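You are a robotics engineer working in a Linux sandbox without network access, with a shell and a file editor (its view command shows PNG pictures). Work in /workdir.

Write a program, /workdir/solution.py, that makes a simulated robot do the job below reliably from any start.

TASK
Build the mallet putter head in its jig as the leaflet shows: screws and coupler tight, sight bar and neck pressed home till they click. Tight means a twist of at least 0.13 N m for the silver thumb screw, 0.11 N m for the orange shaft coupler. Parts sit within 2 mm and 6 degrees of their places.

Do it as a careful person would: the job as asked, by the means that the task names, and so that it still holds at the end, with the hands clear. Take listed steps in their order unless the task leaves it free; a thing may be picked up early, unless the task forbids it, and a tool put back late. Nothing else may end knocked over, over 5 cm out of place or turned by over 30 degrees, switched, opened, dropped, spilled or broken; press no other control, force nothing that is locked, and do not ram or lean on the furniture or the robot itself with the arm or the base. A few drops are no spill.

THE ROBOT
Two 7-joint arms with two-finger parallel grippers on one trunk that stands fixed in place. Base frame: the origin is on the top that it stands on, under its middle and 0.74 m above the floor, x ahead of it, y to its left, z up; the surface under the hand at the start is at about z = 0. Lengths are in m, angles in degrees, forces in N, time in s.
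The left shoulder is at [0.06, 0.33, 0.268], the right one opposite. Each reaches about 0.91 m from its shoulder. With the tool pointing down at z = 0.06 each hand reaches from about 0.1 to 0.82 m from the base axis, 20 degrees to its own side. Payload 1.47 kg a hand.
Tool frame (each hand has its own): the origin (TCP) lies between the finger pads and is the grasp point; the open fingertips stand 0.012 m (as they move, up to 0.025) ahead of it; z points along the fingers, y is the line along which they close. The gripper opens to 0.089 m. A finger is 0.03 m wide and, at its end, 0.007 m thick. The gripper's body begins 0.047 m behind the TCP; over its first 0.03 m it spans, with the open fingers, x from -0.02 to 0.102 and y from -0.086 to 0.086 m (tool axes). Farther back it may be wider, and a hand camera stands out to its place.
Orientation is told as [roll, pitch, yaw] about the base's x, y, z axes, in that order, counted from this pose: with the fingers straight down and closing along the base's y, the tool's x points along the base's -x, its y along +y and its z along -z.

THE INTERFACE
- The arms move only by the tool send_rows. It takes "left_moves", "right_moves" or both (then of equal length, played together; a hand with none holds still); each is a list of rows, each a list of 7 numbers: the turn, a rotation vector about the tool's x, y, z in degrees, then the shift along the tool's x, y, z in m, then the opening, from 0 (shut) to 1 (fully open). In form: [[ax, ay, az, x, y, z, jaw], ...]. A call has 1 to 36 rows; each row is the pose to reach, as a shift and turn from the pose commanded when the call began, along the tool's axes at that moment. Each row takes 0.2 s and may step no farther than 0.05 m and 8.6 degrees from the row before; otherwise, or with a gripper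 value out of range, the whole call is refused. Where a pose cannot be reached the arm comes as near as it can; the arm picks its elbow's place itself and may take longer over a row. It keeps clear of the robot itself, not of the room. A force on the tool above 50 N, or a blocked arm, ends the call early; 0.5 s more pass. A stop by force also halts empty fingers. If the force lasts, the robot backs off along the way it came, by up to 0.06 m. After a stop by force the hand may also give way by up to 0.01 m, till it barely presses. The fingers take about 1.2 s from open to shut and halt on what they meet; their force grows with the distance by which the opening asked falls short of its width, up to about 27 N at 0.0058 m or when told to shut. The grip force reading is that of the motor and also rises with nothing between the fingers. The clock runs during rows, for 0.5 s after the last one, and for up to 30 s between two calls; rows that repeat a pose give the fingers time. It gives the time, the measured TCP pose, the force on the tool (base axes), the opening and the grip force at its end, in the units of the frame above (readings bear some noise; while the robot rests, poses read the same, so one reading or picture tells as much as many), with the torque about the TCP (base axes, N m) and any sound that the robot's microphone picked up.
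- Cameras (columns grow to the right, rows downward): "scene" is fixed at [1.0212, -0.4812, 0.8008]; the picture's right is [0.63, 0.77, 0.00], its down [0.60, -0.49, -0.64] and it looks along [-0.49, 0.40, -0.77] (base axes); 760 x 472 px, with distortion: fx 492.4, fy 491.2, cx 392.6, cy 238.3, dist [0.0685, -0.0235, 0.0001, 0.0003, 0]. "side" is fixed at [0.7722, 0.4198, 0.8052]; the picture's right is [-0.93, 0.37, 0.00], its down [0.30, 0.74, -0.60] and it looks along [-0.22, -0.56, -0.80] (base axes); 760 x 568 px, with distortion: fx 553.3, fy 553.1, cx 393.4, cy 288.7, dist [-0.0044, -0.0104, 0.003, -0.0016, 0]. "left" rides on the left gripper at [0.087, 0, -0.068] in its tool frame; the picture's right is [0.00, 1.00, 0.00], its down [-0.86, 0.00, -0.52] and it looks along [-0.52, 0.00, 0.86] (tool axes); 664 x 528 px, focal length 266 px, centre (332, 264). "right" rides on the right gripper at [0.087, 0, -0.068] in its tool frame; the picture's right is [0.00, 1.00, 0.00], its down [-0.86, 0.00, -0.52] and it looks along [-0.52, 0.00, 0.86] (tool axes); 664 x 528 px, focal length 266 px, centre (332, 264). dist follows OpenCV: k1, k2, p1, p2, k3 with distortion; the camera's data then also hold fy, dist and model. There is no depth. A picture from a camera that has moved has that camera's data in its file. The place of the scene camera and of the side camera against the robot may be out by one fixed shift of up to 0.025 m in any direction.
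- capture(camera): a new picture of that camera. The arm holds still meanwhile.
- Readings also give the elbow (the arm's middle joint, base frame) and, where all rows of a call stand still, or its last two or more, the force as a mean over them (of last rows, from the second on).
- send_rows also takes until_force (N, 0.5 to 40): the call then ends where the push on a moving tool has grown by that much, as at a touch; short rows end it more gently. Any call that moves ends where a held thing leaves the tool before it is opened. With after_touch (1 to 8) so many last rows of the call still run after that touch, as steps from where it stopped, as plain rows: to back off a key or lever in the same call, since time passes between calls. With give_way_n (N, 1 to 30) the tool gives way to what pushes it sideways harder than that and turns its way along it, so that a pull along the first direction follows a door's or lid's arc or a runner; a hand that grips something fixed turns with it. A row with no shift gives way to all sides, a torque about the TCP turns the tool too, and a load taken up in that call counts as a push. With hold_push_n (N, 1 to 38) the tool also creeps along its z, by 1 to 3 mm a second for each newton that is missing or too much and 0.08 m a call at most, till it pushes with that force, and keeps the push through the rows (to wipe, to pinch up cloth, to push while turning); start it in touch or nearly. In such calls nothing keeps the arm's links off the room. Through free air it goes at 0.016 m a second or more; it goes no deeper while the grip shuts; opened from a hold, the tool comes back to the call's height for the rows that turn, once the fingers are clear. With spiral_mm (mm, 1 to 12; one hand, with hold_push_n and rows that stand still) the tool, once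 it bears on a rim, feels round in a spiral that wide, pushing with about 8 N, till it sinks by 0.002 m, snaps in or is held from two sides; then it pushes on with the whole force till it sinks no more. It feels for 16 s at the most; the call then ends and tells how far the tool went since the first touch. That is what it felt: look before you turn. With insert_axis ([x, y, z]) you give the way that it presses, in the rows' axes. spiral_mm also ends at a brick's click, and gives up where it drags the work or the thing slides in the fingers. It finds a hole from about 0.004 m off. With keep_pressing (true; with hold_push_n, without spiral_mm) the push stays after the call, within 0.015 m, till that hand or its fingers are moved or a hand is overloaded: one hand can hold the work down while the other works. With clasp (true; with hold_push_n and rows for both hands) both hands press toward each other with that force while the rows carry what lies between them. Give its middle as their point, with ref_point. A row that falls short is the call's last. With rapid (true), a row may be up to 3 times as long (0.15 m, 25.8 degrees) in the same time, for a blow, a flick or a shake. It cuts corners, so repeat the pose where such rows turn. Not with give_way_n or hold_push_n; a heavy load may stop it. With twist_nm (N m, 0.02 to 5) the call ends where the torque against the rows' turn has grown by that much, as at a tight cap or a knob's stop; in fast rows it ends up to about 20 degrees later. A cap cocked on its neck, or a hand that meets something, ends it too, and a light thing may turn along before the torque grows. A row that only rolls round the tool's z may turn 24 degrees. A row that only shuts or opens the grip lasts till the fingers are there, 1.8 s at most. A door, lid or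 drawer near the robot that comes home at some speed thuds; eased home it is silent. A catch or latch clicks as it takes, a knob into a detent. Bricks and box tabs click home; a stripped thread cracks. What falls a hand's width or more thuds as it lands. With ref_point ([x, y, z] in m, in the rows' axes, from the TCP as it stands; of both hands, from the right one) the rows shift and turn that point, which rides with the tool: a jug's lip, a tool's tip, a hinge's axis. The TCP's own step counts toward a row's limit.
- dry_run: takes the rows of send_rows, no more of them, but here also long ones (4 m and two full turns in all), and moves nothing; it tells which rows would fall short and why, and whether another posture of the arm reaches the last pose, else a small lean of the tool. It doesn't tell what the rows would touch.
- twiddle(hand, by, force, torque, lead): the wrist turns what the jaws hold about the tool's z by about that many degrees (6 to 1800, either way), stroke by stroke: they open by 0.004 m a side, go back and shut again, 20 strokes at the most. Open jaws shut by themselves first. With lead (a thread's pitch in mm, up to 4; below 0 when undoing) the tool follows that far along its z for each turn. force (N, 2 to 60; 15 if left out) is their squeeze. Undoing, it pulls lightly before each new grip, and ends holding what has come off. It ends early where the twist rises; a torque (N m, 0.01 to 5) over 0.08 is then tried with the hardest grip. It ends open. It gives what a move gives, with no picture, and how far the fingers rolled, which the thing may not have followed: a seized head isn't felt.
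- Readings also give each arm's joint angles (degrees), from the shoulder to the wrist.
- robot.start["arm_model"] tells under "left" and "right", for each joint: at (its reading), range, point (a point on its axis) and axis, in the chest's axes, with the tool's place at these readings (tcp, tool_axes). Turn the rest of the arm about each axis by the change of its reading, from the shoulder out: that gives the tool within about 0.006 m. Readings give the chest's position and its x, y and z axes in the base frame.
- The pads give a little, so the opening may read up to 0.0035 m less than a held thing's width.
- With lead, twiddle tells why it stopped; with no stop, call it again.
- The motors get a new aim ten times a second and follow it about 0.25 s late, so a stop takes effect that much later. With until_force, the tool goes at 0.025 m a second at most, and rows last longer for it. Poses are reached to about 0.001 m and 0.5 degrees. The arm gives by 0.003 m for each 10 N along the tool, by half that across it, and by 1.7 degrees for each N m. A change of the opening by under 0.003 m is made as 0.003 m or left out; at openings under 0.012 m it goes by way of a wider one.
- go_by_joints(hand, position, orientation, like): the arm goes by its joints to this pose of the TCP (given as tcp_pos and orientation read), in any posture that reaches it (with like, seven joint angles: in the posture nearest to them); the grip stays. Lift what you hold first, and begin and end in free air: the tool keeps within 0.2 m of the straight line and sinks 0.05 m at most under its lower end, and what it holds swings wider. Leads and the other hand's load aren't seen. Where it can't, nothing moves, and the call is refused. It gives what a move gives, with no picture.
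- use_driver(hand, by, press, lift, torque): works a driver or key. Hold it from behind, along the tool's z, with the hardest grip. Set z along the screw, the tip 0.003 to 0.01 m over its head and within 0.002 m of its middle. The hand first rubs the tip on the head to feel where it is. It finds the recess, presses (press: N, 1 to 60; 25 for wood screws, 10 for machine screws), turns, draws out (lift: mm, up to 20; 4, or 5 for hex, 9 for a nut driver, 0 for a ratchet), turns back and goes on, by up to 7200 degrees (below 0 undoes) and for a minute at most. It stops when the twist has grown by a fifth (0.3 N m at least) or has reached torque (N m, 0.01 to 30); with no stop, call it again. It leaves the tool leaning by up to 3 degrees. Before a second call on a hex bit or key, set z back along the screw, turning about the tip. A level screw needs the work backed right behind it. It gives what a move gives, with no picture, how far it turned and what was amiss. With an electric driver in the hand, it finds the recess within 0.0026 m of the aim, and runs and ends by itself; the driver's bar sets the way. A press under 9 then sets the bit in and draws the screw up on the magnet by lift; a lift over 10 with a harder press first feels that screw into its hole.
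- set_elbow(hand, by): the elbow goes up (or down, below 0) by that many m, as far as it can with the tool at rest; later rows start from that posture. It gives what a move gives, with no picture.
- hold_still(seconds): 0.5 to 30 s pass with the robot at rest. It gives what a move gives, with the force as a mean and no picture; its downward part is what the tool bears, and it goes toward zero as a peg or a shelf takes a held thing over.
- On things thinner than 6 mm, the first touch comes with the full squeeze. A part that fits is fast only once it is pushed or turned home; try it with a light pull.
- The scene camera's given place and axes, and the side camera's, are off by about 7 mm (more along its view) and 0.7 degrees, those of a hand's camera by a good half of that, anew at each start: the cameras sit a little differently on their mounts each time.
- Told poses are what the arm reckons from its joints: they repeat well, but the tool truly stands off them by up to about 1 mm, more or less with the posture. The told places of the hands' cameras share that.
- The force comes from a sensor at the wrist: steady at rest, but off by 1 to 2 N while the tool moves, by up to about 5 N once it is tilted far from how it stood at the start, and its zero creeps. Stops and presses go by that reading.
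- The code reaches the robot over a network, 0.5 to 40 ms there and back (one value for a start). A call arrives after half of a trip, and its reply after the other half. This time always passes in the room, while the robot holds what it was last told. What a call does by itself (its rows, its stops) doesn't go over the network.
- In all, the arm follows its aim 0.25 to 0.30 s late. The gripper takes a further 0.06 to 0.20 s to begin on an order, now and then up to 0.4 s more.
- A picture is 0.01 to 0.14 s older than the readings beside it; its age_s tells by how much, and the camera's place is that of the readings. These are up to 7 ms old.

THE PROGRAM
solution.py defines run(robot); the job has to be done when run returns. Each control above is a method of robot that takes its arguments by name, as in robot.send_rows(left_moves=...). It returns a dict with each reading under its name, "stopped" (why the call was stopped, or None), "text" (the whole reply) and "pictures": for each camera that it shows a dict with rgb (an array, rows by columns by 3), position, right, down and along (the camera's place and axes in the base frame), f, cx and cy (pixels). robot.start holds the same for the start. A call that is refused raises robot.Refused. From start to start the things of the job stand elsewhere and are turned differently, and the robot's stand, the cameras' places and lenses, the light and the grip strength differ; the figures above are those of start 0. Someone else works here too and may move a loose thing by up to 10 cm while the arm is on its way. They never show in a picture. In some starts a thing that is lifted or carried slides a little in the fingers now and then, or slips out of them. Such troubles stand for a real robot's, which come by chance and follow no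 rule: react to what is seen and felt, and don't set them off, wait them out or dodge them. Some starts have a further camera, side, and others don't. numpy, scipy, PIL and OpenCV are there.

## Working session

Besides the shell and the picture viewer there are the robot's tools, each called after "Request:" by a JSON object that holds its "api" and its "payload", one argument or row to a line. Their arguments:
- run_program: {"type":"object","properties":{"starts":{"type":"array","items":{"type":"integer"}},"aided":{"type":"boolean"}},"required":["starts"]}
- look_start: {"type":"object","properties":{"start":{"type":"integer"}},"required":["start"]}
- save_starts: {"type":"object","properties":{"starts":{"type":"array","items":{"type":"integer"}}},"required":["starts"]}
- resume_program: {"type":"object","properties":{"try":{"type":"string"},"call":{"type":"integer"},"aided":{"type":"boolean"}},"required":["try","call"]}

Start 0 reads:
t: 0.0
left_tcp_pos: [0.3792, 0.0963, 0.3116]
left_orientation: [0.0, 0.1, 0.0]
left_contact_force: [0.0, 0.0, 0.0]
left_torque: [0.0, 0.0, 0.0]
left_grip_width: 0.0887
left_grasp_force: 0.0
left_joint angles: [49.0, -16.6, -11.1, 119.8, -3.1, 76.5, -140.9]
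left_elbow: [0.0451, 0.3621, 0.564]
right_tcp_pos: [0.4211, -0.328, 0.2725]
right_orientation: [0.0, 0.0, 0.0]
right_contact_force: [0.0, 0.0, 0.0]
right_torque: [0.0, 0.0, 0.0]
right_grip_width: 0.0887
right_grasp_force: 0.0
right_joint angles: [-59.0, -36.4, 47.2, 130.4, 26.5, 77.5, 155.9]
right_elbow: [0.0178, -0.1859, 0.5249]
chest position: [-0.0, -0.0, 0.268]
chest axes: [[1.0, -0.0002, 0.0], [0.0002, 1.0, 0.0], [0.0, 0.0, 1.0]]
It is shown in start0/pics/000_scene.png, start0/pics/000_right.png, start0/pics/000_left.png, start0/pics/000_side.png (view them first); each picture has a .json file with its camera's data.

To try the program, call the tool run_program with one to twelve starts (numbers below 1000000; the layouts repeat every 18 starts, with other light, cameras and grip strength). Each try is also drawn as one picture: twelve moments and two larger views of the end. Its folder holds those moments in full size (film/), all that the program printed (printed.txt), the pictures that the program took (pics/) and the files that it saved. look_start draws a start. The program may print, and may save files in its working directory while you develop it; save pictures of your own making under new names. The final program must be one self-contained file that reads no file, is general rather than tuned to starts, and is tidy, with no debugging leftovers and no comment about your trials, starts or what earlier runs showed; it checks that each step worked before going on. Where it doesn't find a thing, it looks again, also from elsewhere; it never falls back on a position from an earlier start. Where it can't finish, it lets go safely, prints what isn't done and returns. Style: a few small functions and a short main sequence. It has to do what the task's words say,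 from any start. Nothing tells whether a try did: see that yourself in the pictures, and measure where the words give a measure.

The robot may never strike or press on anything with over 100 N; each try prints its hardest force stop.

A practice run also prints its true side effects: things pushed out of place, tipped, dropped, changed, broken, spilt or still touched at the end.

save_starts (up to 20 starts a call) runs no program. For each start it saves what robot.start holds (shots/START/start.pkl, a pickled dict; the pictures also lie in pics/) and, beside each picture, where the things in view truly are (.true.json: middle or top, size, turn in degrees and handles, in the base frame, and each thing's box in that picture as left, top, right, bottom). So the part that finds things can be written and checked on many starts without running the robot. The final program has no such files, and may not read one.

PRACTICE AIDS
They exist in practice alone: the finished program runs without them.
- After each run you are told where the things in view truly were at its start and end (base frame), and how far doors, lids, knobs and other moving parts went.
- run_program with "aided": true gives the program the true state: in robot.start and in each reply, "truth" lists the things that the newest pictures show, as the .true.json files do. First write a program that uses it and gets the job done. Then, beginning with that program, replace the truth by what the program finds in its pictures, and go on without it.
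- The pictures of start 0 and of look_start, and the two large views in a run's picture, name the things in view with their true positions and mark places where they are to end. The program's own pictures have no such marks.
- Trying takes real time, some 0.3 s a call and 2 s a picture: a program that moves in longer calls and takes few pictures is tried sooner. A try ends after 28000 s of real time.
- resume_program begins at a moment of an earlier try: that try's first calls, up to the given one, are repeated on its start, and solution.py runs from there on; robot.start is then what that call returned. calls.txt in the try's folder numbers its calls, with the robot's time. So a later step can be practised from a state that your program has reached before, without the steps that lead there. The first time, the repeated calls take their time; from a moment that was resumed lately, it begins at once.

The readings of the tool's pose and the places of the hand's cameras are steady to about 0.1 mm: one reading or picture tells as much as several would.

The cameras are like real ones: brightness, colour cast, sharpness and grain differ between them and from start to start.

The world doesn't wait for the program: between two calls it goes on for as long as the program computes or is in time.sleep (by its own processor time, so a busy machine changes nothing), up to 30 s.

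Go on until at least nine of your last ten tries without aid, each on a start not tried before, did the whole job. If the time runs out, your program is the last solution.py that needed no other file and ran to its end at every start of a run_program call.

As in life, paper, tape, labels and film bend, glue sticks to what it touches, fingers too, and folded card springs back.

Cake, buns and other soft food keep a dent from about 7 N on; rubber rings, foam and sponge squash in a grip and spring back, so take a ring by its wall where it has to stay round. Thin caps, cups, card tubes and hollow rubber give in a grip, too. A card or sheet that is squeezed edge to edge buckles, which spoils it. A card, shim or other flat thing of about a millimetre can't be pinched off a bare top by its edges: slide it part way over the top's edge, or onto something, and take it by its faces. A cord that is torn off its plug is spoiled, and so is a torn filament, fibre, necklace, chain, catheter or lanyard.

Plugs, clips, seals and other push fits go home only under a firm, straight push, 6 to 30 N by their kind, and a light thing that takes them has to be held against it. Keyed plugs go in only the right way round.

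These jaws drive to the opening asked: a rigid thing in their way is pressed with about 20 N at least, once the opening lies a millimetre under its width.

```bash
cd /workdir; ls -laR . | head -50; cat start0/pics/*.json; nproc; free -g; python3 -c "import cv2, scipy, numpy; print(cv2.__version__, scipy.__version__, numpy.__version__)"
```

```text
.:
total 16
drwxr-xr-x  4 agent agent 4096 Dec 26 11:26 .
drwxr-xr-x 22 root  root  4096 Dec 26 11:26 ..
drwxr-xr-x  2 agent agent 4096 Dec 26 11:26 pics
drwxr-xr-x  3 agent agent 4096 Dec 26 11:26 start0

./pics:
total 8
drwxr-xr-x 2 agent agent 4096 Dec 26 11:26 .
drwxr-xr-x 4 agent agent 4096 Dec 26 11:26 ..

./start0:
total 12
drwxr-xr-x 3 agent agent 4096 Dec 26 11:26 .
drwxr-xr-x 4 agent agent 4096 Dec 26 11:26 ..
drwxr-xr-x 2 agent agent 4096 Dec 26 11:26 pics

./start0/pics:
total 2284
drwxr-xr-x 2 agent agent   4096 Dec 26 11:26 .
drwxr-xr-x 3 agent agent   4096 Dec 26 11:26 ..
-rw-r--r-- 1 agent agent    196 Jan  1  1970 000_left.json
-rw-r--r-- 1 agent agent 516449 Jan  1  1970 000_left.png
-rw-r--r-- 1 agent agent    195 Jan  1  1970 000_right.json
-rw-r--r-- 1 agent agent 471979 Jan  1  1970 000_right.png
-rw-r--r-- 1 agent agent    274 Jan  1  1970 000_scene.json
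-rw-r--r-- 1 agent agent 634129 Jan  1  1970 000_scene.png
-rw-r--r-- 1 agent agent    274 Jan  1  1970 000_side.json
-rw-r--r-- 1 agent agent 683230 Jan  1  1970 000_side.png
{"position": [0.2929, 0.0966, 0.3806], "right": [0.0013, 1.0, -0.0032], "down": [0.8566, 0.0005, 0.5159], "along": [0.5159, -0.0034, -0.8566], "f": 265.7, "cx": 332.0, "cy": 264.0, "age_s": 0.048}{"position": [0.3354, -0.3282, 0.3395], "right": [0.002, 1.0, -0.0018], "down": [0.8554, -0.0007, 0.518], "along": [0.518, -0.0025, -0.8554], "f": 265.7, "cx": 332.0, "cy": 264.0, "age_s": 0.014}{"position": [1.0212, -0.4812, 0.8008], "right": [0.6325, 0.7746, 0.0], "down": [0.5976, -0.488, -0.6363], "along": [-0.4928, 0.4024, -0.7715], "f": 492.4, "cx": 392.6, "cy": 238.3, "fy": 491.2, "dist": [0.0685, -0.0235, 0.0001, 0.0003, 0], "model": "radial", "age_s": 0.02}{"position": [0.7722, 0.4198, 0.8052], "right": [-0.929, 0.37, 0.0], "down": [0.2963, 0.7438, -0.5991], "along": [-0.2217, -0.5566, -0.8006], "f": 553.3, "cx": 393.4, "cy": 288.7, "fy": 553.1, "dist": [-0.0044, -0.0104, 0.003, -0.0016, 0], "model": "radial", "age_s": 0.023}2
               total        used        free      shared  buff/cache   available
Mem:               3           0           3           0           0           3
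Swap:              0           0           0
4.12.0 1.16.1 2.3.5
```

View /workdir/start0/pics/000_scene.png

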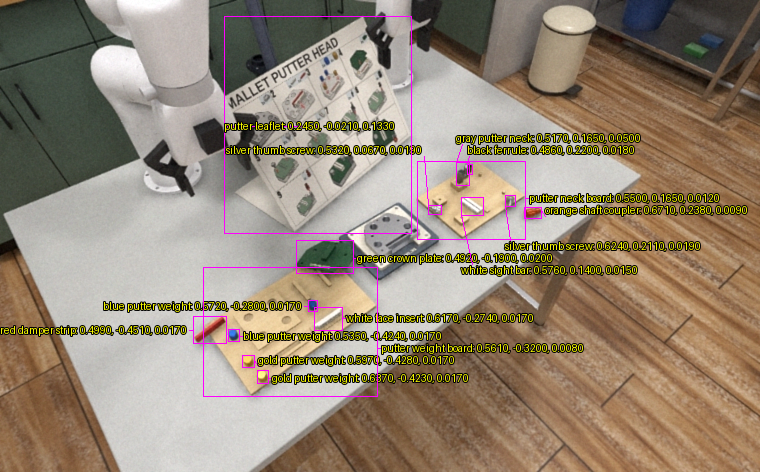

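View /workdir/start0/pics/000_right.png

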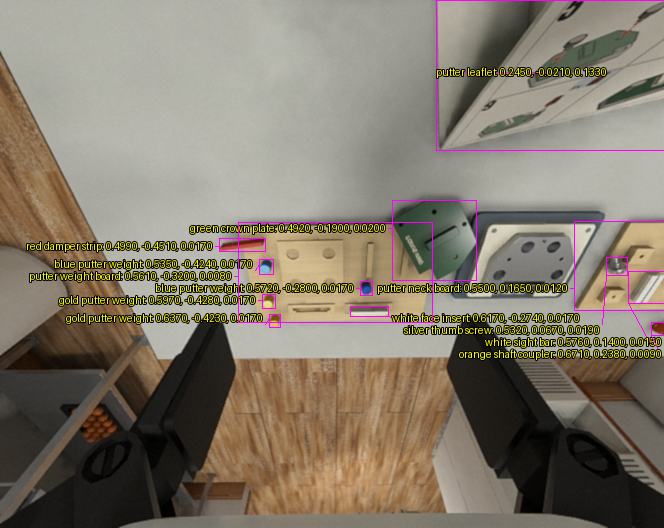

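View /workdir/start0/pics/000_left.png

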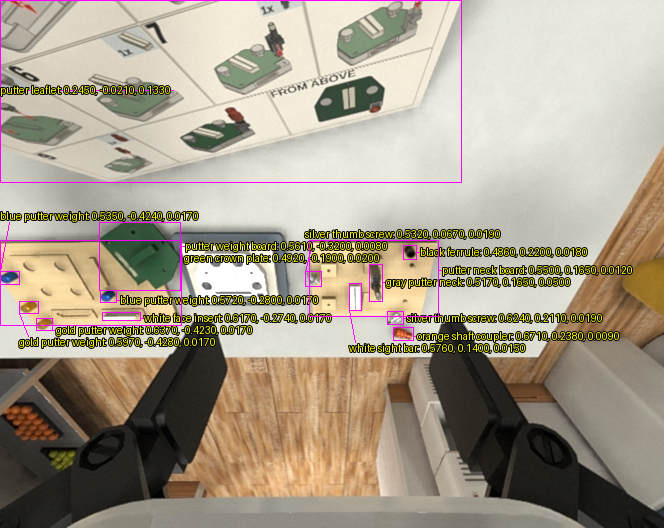

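View /workdir/start0/pics/000_side.png

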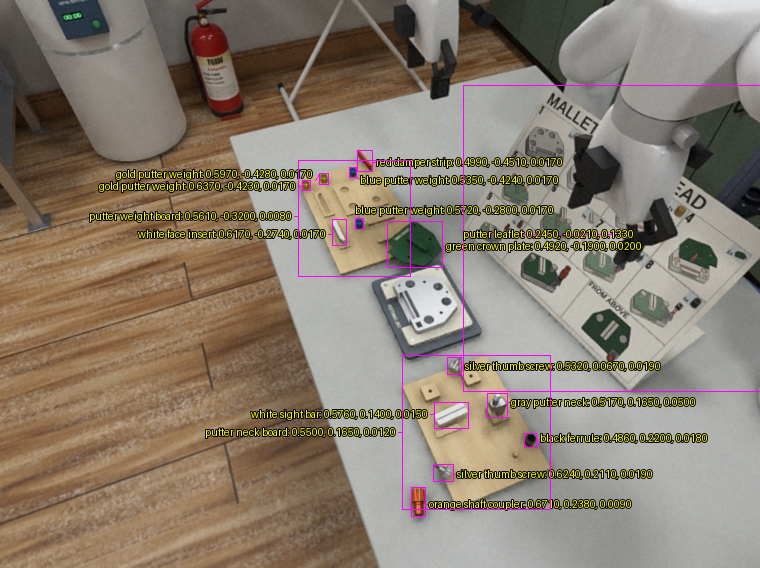

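Request:
{"api": "save_starts", "payload": {
  "starts": [0,1,2,3,4,5,6,7,8,9,10,11,12,13,14,15,16,17]
}}

```text
shots/0: start.pkl, pics/000_scene.true.json, pics/000_right.true.json, pics/000_left.true.json, pics/000_side.true.json
shots/1: start.pkl, pics/000_scene.true.json, pics/000_right.true.json, pics/000_left.true.json, pics/000_side.true.json
shots/2: start.pkl, pics/000_scene.true.json, pics/000_right.true.json, pics/000_left.true.json, pics/000_side.true.json
shots/3: start.pkl, pics/000_scene.true.json, pics/000_right.true.json, pics/000_left.true.json, pics/000_side.true.json
shots/4: start.pkl, pics/000_scene.true.json, pics/000_right.true.json, pics/000_left.true.json, pics/000_side.true.json
shots/5: start.pkl, pics/000_scene.true.json, pics/000_right.true.json, pics/000_left.true.json, pics/000_side.true.json
shots/6: start.pkl, pics/000_scene.true.json, pics/000_right.true.json, pics/000_left.true.json, pics/000_side.true.json
shots/7: start.pkl, pics/000_scene.true.json, pics/000_right.true.json, pics/000_left.true.json, pics/000_side.true.json
shots/8: start.pkl, pics/000_scene.true.json, pics/000_right.true.json, pics/000_left.true.json, pics/000_side.true.json
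shots/9: start.pkl, pics/000_scene.true.json, pics/000_right.true.json, pics/000_left.true.json, pics/000_side.true.json
shots/10: start.pkl, pics/000_scene.true.json, pics/000_right.true.json, pics/000_left.true.json, pics/000_side.true.json
shots/11: start.pkl, pics/000_scene.true.json, pics/000_right.true.json, pics/000_left.true.json, pics/000_side.true.json
shots/12: start.pkl, pics/000_scene.true.json, pics/000_right.true.json, pics/000_left.true.json, pics/000_side.true.json
shots/13: start.pkl, pics/000_scene.true.json, pics/000_right.true.json, pics/000_left.true.json, pics/000_side.true.json
shots/14: start.pkl, pics/000_scene.true.json, pics/000_right.true.json, pics/000_left.true.json, pics/000_side.true.json
shots/15: start.pkl, pics/000_scene.true.json, pics/000_right.true.json, pics/000_left.true.json, pics/000_side.true.json
shots/16: start.pkl, pics/000_scene.true.json, pics/000_right.true.json, pics/000_left.true.json, pics/000_side.true.json
shots/17: start.pkl, pics/000_scene.true.json, pics/000_right.true.json, pics/000_left.true.json, pics/000_side.true.json
```

```bash
cd /workdir; ls -R shots/0; cat shots/0/pics/000_scene.true.json; echo; python3 -c "
import pickle
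s=pickle.load(open('shots/0/start.pkl','rb'))
for k,v in s.items():
    if k=='pictures':
        for c,p in v.items(): print(c,{a:(b.shape if a=='rgb' else b) for a,b in p.items()})
    else: print(k,v)
"
```

```text
shots/0:
pics
start.pkl

shots/0/pics:
000_left.json
000_left.png
000_left.true.json
000_right.json
000_right.png
000_right.true.json
000_scene.json
000_scene.png
000_scene.true.json
000_side.json
000_side.png
000_side.true.json
{"time_s": 0.0, "things": [{"name": "gold putter weight", "centre": [0.637, -0.423, 0.017], "size": [0.016, 0.016, 0.016], "yaw": -144.0, "tilt": 0, "foot_top_z": [0.009, 0.025], "box": [257, 370, 268, 383]}, {"name": "gold putter weight", "centre": [0.597, -0.428, 0.017], "size": [0.016, 0.016, 0.016], "yaw": -12.0, "tilt": 0, "foot_top_z": [0.009, 0.025], "box": [242, 355, 254, 367]}, {"name": "blue putter weight", "centre": [0.572, -0.28, 0.017], "size": [0.016, 0.016, 0.016], "yaw": 167.0, "tilt": 0, "foot_top_z": [0.009, 0.025], "box": [308, 300, 317, 311]}, {"name": "blue putter weight", "centre": [0.535, -0.424, 0.017], "size": [0.016, 0.016, 0.016], "yaw": -112.0, "tilt": 0, "foot_top_z": [0.009, 0.025], "box": [228, 329, 239, 341]}, {"name": "white face insert", "centre": [0.617, -0.274, 0.017], "size": [0.058, 0.008, 0.016], "yaw": 91.0, "tilt": 0, "foot_top_z": [0.009, 0.025], "box": [314, 307, 342, 330]}, {"name": "red damper strip", "centre": [0.499, -0.451, 0.017], "size": [0.058, 0.005, 0.016], "yaw": -82.0, "tilt": 0, "foot_top_z": [0.009, 0.025], "box": [193, 316, 226, 343]}, {"name": "green crown plate", "centre": [0.492, -0.19, 0.02], "size": [0.108, 0.086, 0.013], "yaw": 31.0, "tilt": 13, "foot_top_z": [-0.002, 0.042], "box": [296, 240, 353, 273]}, {"name": "black ferrule", "centre": [0.486, 0.22, 0.018], "size":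 [0.015, 0.015, 0.018], "yaw": -176.0, "tilt": 0, "foot_top_z": [0.009, 0.027], "box": [467, 164, 472, 174]}, {"name": "silver thumb screw", "centre": [0.624, 0.211, 0.019], "size": [0.019, 0.019, 0.027], "yaw": 130.0, "tilt": 97, "foot_top_z": [0.008, 0.031], "box": [505, 195, 515, 206]}, {"name": "silver thumb screw", "centre": [0.532, 0.067, 0.019], "size": [0.019, 0.019, 0.027], "yaw": 38.0, "tilt": 97, "foot_top_z": [0.008, 0.031], "box": [428, 205, 441, 214]}, {"name": "white sight bar", "centre": [0.576, 0.14, 0.015], "size": [0.018, 0.05, 0.012], "yaw": -86.0, "tilt": 0, "foot_top_z": [0.009, 0.021], "box": [461, 197, 483, 215]}, {"name": "gray putter neck", "centre": [0.517, 0.165, 0.05], "size": [0.015, 0.026, 0.079], "yaw": 90.0, "tilt": 0, "foot_top_z": [0.011, 0.09], "box": [456, 162, 469, 185]}, {"name": "orange shaft coupler", "centre": [0.671, 0.238, 0.009], "size": [0.019, 0.019, 0.034], "yaw": 160.0, "tilt": 90, "foot_top_z": [-0.004, 0.021], "box": [524, 207, 541, 218]}, {"name": "putter leaflet", "centre": [0.245, -0.021, 0.133], "size": [0.42, 0.193, 0.265], "yaw": 103.0, "tilt": 0, "foot_top_z": [0.0, 0.265], "box": [224, 16, 411, 233]}, {"name": "putter weight board", "centre": [0.561, -0.32, 0.008], "size": [0.27, 0.17, 0.016], "yaw": 91.0, "tilt": 0, "foot_top_z": [0.0, 0.016], "box": [203, 267, 377, 396]}, {"name": "putter neck board", "centre": [0.55, 0.165, 0.012], "size": [0.2, 0.15, 0.024], "yaw": 90.0, "tilt": 0, "foot_top_z": [0.0, 0.024], "box": [417, 161, 525, 239]}]}
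stopped None
text t: 0.0
left_tcp_pos: [0.3792, 0.0963, 0.3116]
left_orientation: [0.0, 0.1, 0.0]
left_contact_force: [0.0, 0.0, 0.0]
left_torque: [0.0, 0.0, 0.0]
left_grip_width: 0.0887
left_grasp_force: 0.0
left_joint angles: [49.0, -16.6, -11.1, 119.8, -3.1, 76.5, -140.9]
left_elbow: [0.0451, 0.3621, 0.564]
right_tcp_pos: [0.4211, -0.328, 0.2725]
right_orientation: [0.0, 0.0, 0.0]
right_contact_force: [0.0, 0.0, 0.0]
right_torque: [0.0, 0.0, 0.0]
right_grip_width: 0.0887
right_grasp_force: 0.0
right_joint angles: [-59.0, -36.4, 47.2, 130.4, 26.5, 77.5, 155.9]
right_elbow: [0.0178, -0.1859, 0.5249]
chest position: [-0.0, -0.0, 0.268]
chest axes: [[1.0, -0.0002, 0.0], [0.0002, 1.0, 0.0], [0.0, 0.0, 1.0]]
t 0.0
left_tcp_pos [0.3792, 0.0963, 0.3116]
left_orientation [0.0, 0.1, 0.0]
left_contact_force [0.0, 0.0, 0.0]
left_torque [0.0, 0.0, 0.0]
left_grip_width 0.0887
left_grasp_force 0.0
left_joint angles [49.0, -16.6, -11.1, 119.8, -3.1, 76.5, -140.9]
left_elbow [0.0451, 0.3621, 0.564]
right_tcp_pos [0.4211, -0.328, 0.2725]
right_orientation [0.0, 0.0, 0.0]
right_contact_force [0.0, 0.0, 0.0]
right_torque [0.0, 0.0, 0.0]
right_grip_width 0.0887
right_grasp_force 0.0
right_joint angles [-59.0, -36.4, 47.2, 130.4, 26.5, 77.5, 155.9]
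right_elbow [0.0178, -0.1859, 0.5249]
chest position [-0.0, -0.0, 0.268]
chest axes [[1.0, -0.0002, 0.0], [0.0002, 1.0, 0.0], [0.0, 0.0, 1.0]]
scene {'position': array([ 1.0212, -0.4812,  0.8008]), 'right': array([0.6325, 0.7746, 0.    ]), 'down': array([ 0.5976, -0.488 , -0.6363]), 'along': array([-0.4928,  0.4024, -0.7715]), 'f': 492.4, 'cx': 392.6, 'cy': 238.3, 'fy': 491.2, 'dist': array([ 0.0685, -0.0235,  0.0001,  0.0003,  0.    ]), 'model': 'radial', 'age_s': 0.02, 'rgb': (472, 760, 3)}
right {'position': array([ 0.3354, -0.3282,  0.3395]), 'right': array([ 0.002 ,  1.    , -0.0018]), 'down': array([ 8.554e-01, -7.000e-04,  5.180e-01]), 'along': array([ 0.518 , -0.0025, -0.8554]), 'f': 265.7, 'cx': 332.0, 'cy': 264.0, 'age_s': 0.014, 'rgb': (528, 664, 3)}
left {'position': array([0.2929, 0.0966, 0.3806]), 'right': array([ 0.0013,  1.    , -0.0032]), 'down': array([8.566e-01, 5.000e-04, 5.159e-01]), 'along': array([ 0.5159, -0.0034, -0.8566]), 'f': 265.7, 'cx': 332.0, 'cy': 264.0, 'age_s': 0.048, 'rgb': (528, 664, 3)}
side {'position': array([0.7722, 0.4198, 0.8052]), 'right': array([-0.929,  0.37 ,  0.   ]), 'down': array([ 0.2963,  0.7438, -0.5991]), 'along': array([-0.2217, -0.5566, -0.8006]), 'f': 553.3, 'cx': 393.4, 'cy': 288.7, 'fy': 553.1, 'dist': array([-0.0044, -0.0104,  0.003 , -0.0016,  0.    ]), 'model': 'radial', 'age_s': 0.023, 'rgb': (568, 760, 3)}
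arm_model {'left': {'at': [48.99, -16.55, -11.12, 119.81, -3.14, 76.51, -140.89], 'range': [[-175.0, 175.0], [-116.0, 118.0], [-175.0, 175.0], [-3.0, 181.0], [-175.0, 175.0], [-95.0, 178.0], [-175.0, 175.0]], 'point': [[0.06, 0.33, 0.0], [0.06, 0.33, 0.0], [0.0052, 0.393, 0.2809], [0.0453, 0.3624, 0.2956], [0.3206, 0.1444, 0.2907], [0.3206, 0.1444, 0.2907], [0.3794, 0.0964, 0.1937]], 'axis': [[0.0, 0.0, -1.0], [0.7546, 0.6562, 0.0], [0.187, -0.215, -0.9586], [0.6192, 0.7833, -0.0549], [-0.7547, 0.613, 0.2339], [0.6302, 0.7765, -0.0016], [0.0015, 0.0009, 1.0]], 'slides': [False, False, False, False, False, False, False], 'tcp': [0.3792, 0.0963, 0.0439], 'tool_axes': [[-1.0, -0.0009, 0.0015], [-0.0009, 1.0, -0.0009], [-0.0015, -0.0009, -1.0]]}, 'right': {'at': [-59.04, -36.37, 47.23, 130.39, 26.5, 77.55, 155.86], 'range': [[-175.0, 175.0], [-116.0, 118.0], [-175.0, 175.0], [-3.0, 181.0], [-175.0, 175.0], [-95.0, 178.0], [-175.0, 175.0]], 'point': [[0.06, -0.33, 0.0], [0.06, -0.33, 0.0], [-0.0294, -0.181, 0.236], [0.0184, -0.1858, 0.2571], [0.3515, -0.2971, 0.2512], [0.3515, -0.2971, 0.2512], [0.4209, -0.3281, 0.1543]], 'axis': [[0.0, 0.0, 1.0], [0.8576, 0.5144, 0.0], [-0.305, 0.5085, 0.8052], [0.2784, 0.8562, -0.4353], [0.8913, -0.3991, -0.215], [0.4088, 0.9126, 0.0006], [0.0008, 0.0003, -1.0]], 'slides': [False, False, False, False, False, False, False], 'tcp': [0.421, -0.3281, 0.0045], 'tool_axes': [[-1.0, -0.0002, -0.0008], [-0.0002, 1.0, 0.0003], [0.0008, 0.0003, -1.0]]}}
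```

```bash
cd /workdir; mkdir -p v; python3 -c "
import pickle,cv2,numpy as np
ims=[]
for i in range(18):
    s=pickle.load(open(f'shots/{i}/start.pkl','rb'))
    im=s['pictures']['scene']['rgb'][:,:,::-1]
    print(i,list(s['pictures']),im.shape,s['pictures']['scene']['position'],s['left_tcp_pos'],s['right_tcp_pos'],s['chest position'], s['pictures']['left']['f'],s['pictures']['left']['rgb'].shape)
    ims.append(cv2.resize(im,(640,400)))
for k in range(2):
    cv2.imwrite(f'v/all{k}.png',np.vstack([np.hstack(ims[9*k+3*r:9*k+3*r+3]) for r in range(3)]))
s=pickle.load(open('shots/0/start.pkl','rb'))
im=s['pictures']['scene']['rgb'][:,:,::-1]
cv2.imwrite('v/a.png',cv2.resize(im[0:250,210:430],None,fx=5,fy=5,interpolation=cv2.INTER_CUBIC))
"
```

```text
0 ['scene', 'right', 'left', 'side'] (472, 760, 3) [ 1.0212 -0.4812  0.8008] [0.3792, 0.0963, 0.3116] [0.4211, -0.328, 0.2725] [-0.0, -0.0, 0.268] 265.7 (528, 664, 3)
1 ['scene', 'right', 'left', 'side'] (472, 760, 3) [ 0.785  -0.5895  0.7103] [0.4332, 0.1636, 0.2553] [0.4144, -0.2064, 0.312] [-0.0, -0.0, 0.2681] 265.7 (528, 664, 3)
2 ['scene', 'right', 'left', 'side'] (472, 760, 3) [ 0.8769 -0.493   0.7888] [0.4256, 0.1812, 0.3088] [0.4162, -0.2018, 0.2836] [-0.0001, 0.0002, 0.2681] 265.7 (528, 664, 3)
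3 ['scene', 'right', 'left', 'side'] (472, 760, 3) [ 1.0835 -0.8934  0.7003] [0.4594, 0.1973, 0.259] [0.4119, -0.7077, 0.3022] [-0.0001, -0.0002, 0.2679] 265.7 (528, 664, 3)
4 ['scene', 'right', 'left', 'side'] (472, 760, 3) [ 0.8304 -0.4849  0.7809] [0.4702, 0.2665, 0.2572] [0.3851, -0.0718, 0.3548] [-0.0001, -0.0002, 0.2679] 265.7 (528, 664, 3)
5 ['scene', 'right', 'left', 'side'] (472, 760, 3) [ 1.1353 -0.2815  0.7033] [0.3846, 0.2578, 0.315] [0.3867, -0.0611, 0.3315] [-0.0001, 0.0001, 0.2679] 265.7 (528, 664, 3)
6 ['scene', 'right', 'left', 'side'] (472, 760, 3) [1.1493 0.5517 0.6131] [0.4116, 0.2116, 0.2891] [0.3737, -0.1166, 0.3195] [0.0, 0.0002, 0.2681] 265.7 (528, 664, 3)
7 ['scene', 'right', 'left', 'side'] (472, 760, 3) [ 1.1045 -0.7337  0.85  ] [0.3338, 0.2048, 0.3613] [0.3861, -0.0693, 0.3187] [-0.0001, -0.0001, 0.268] 265.7 (528, 664, 3)
8 ['scene', 'right', 'left', 'side'] (472, 760, 3) [1.0391 0.4904 0.827 ] [0.3743, 0.1157, 0.3415] [0.6648, -0.3302, 0.2152] [0.0001, 0.0, 0.2678] 265.7 (528, 664, 3)
9 ['scene', 'right', 'left', 'side'] (472, 760, 3) [ 0.8692 -0.7414  0.6712] [0.3854, 0.0661, 0.3303] [0.4028, -0.2869, 0.3398] [-0.0, 0.0002, 0.2681] 265.7 (528, 664, 3)
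10 ['scene', 'right', 'left', 'side'] (472, 760, 3) [ 1.2073 -0.6816  0.3136] [0.3901, 0.0352, 0.3129] [0.395, -0.24, 0.3308] [0.0001, -0.0001, 0.2679] 265.7 (528, 664, 3)
11 ['scene', 'right', 'left', 'side'] (472, 760, 3) [1.0679 0.4771 0.7093] [0.3706, 0.1275, 0.306] [0.4251, -0.183, 0.257] [0.0001, 0.0001, 0.2679] 265.7 (528, 664, 3)
12 ['scene', 'right', 'left', 'side'] (472, 760, 3) [1.0308 0.4244 0.7461] [0.4382, 0.1493, 0.2558] [0.6653, -0.3302, 0.2163] [-0.0, -0.0001, 0.2681] 265.7 (528, 664, 3)
13 ['scene', 'right', 'left', 'side'] (472, 760, 3) [ 1.1654 -0.4333  0.7399] [0.3538, 0.6024, 0.3501] [0.3622, -0.1489, 0.3348] [-0.0, -0.0, 0.268] 265.7 (528, 664, 3)
14 ['scene', 'right', 'left', 'side'] (472, 760, 3) [ 1.2036 -0.5812  0.4043] [0.4575, 0.0707, 0.2594] [0.3251, -0.2189, 0.3571] [-0.0002, -0.0, 0.2679] 265.7 (528, 664, 3)
15 ['scene', 'right', 'left', 'side'] (472, 760, 3) [0.9226 0.0541 0.9646] [0.3594, 0.1556, 0.3159] [0.4372, -0.1522, 0.2678] [-0.0002, 0.0, 0.268] 265.7 (528, 664, 3)
16 ['scene', 'right', 'left', 'side'] (472, 760, 3) [1.0693 0.4285 0.6578] [0.3687, 0.1337, 0.324] [0.4211, -0.1913, 0.2908] [0.0001, -0.0002, 0.2681] 265.7 (528, 664, 3)
17 ['scene', 'right', 'left', 'side'] (472, 760, 3) [ 0.6953 -0.5091  0.8584] [0.4241, 0.1841, 0.3026] [0.3487, -0.1777, 0.3516] [0.0, 0.0, 0.2679] 265.7 (528, 664, 3)
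```

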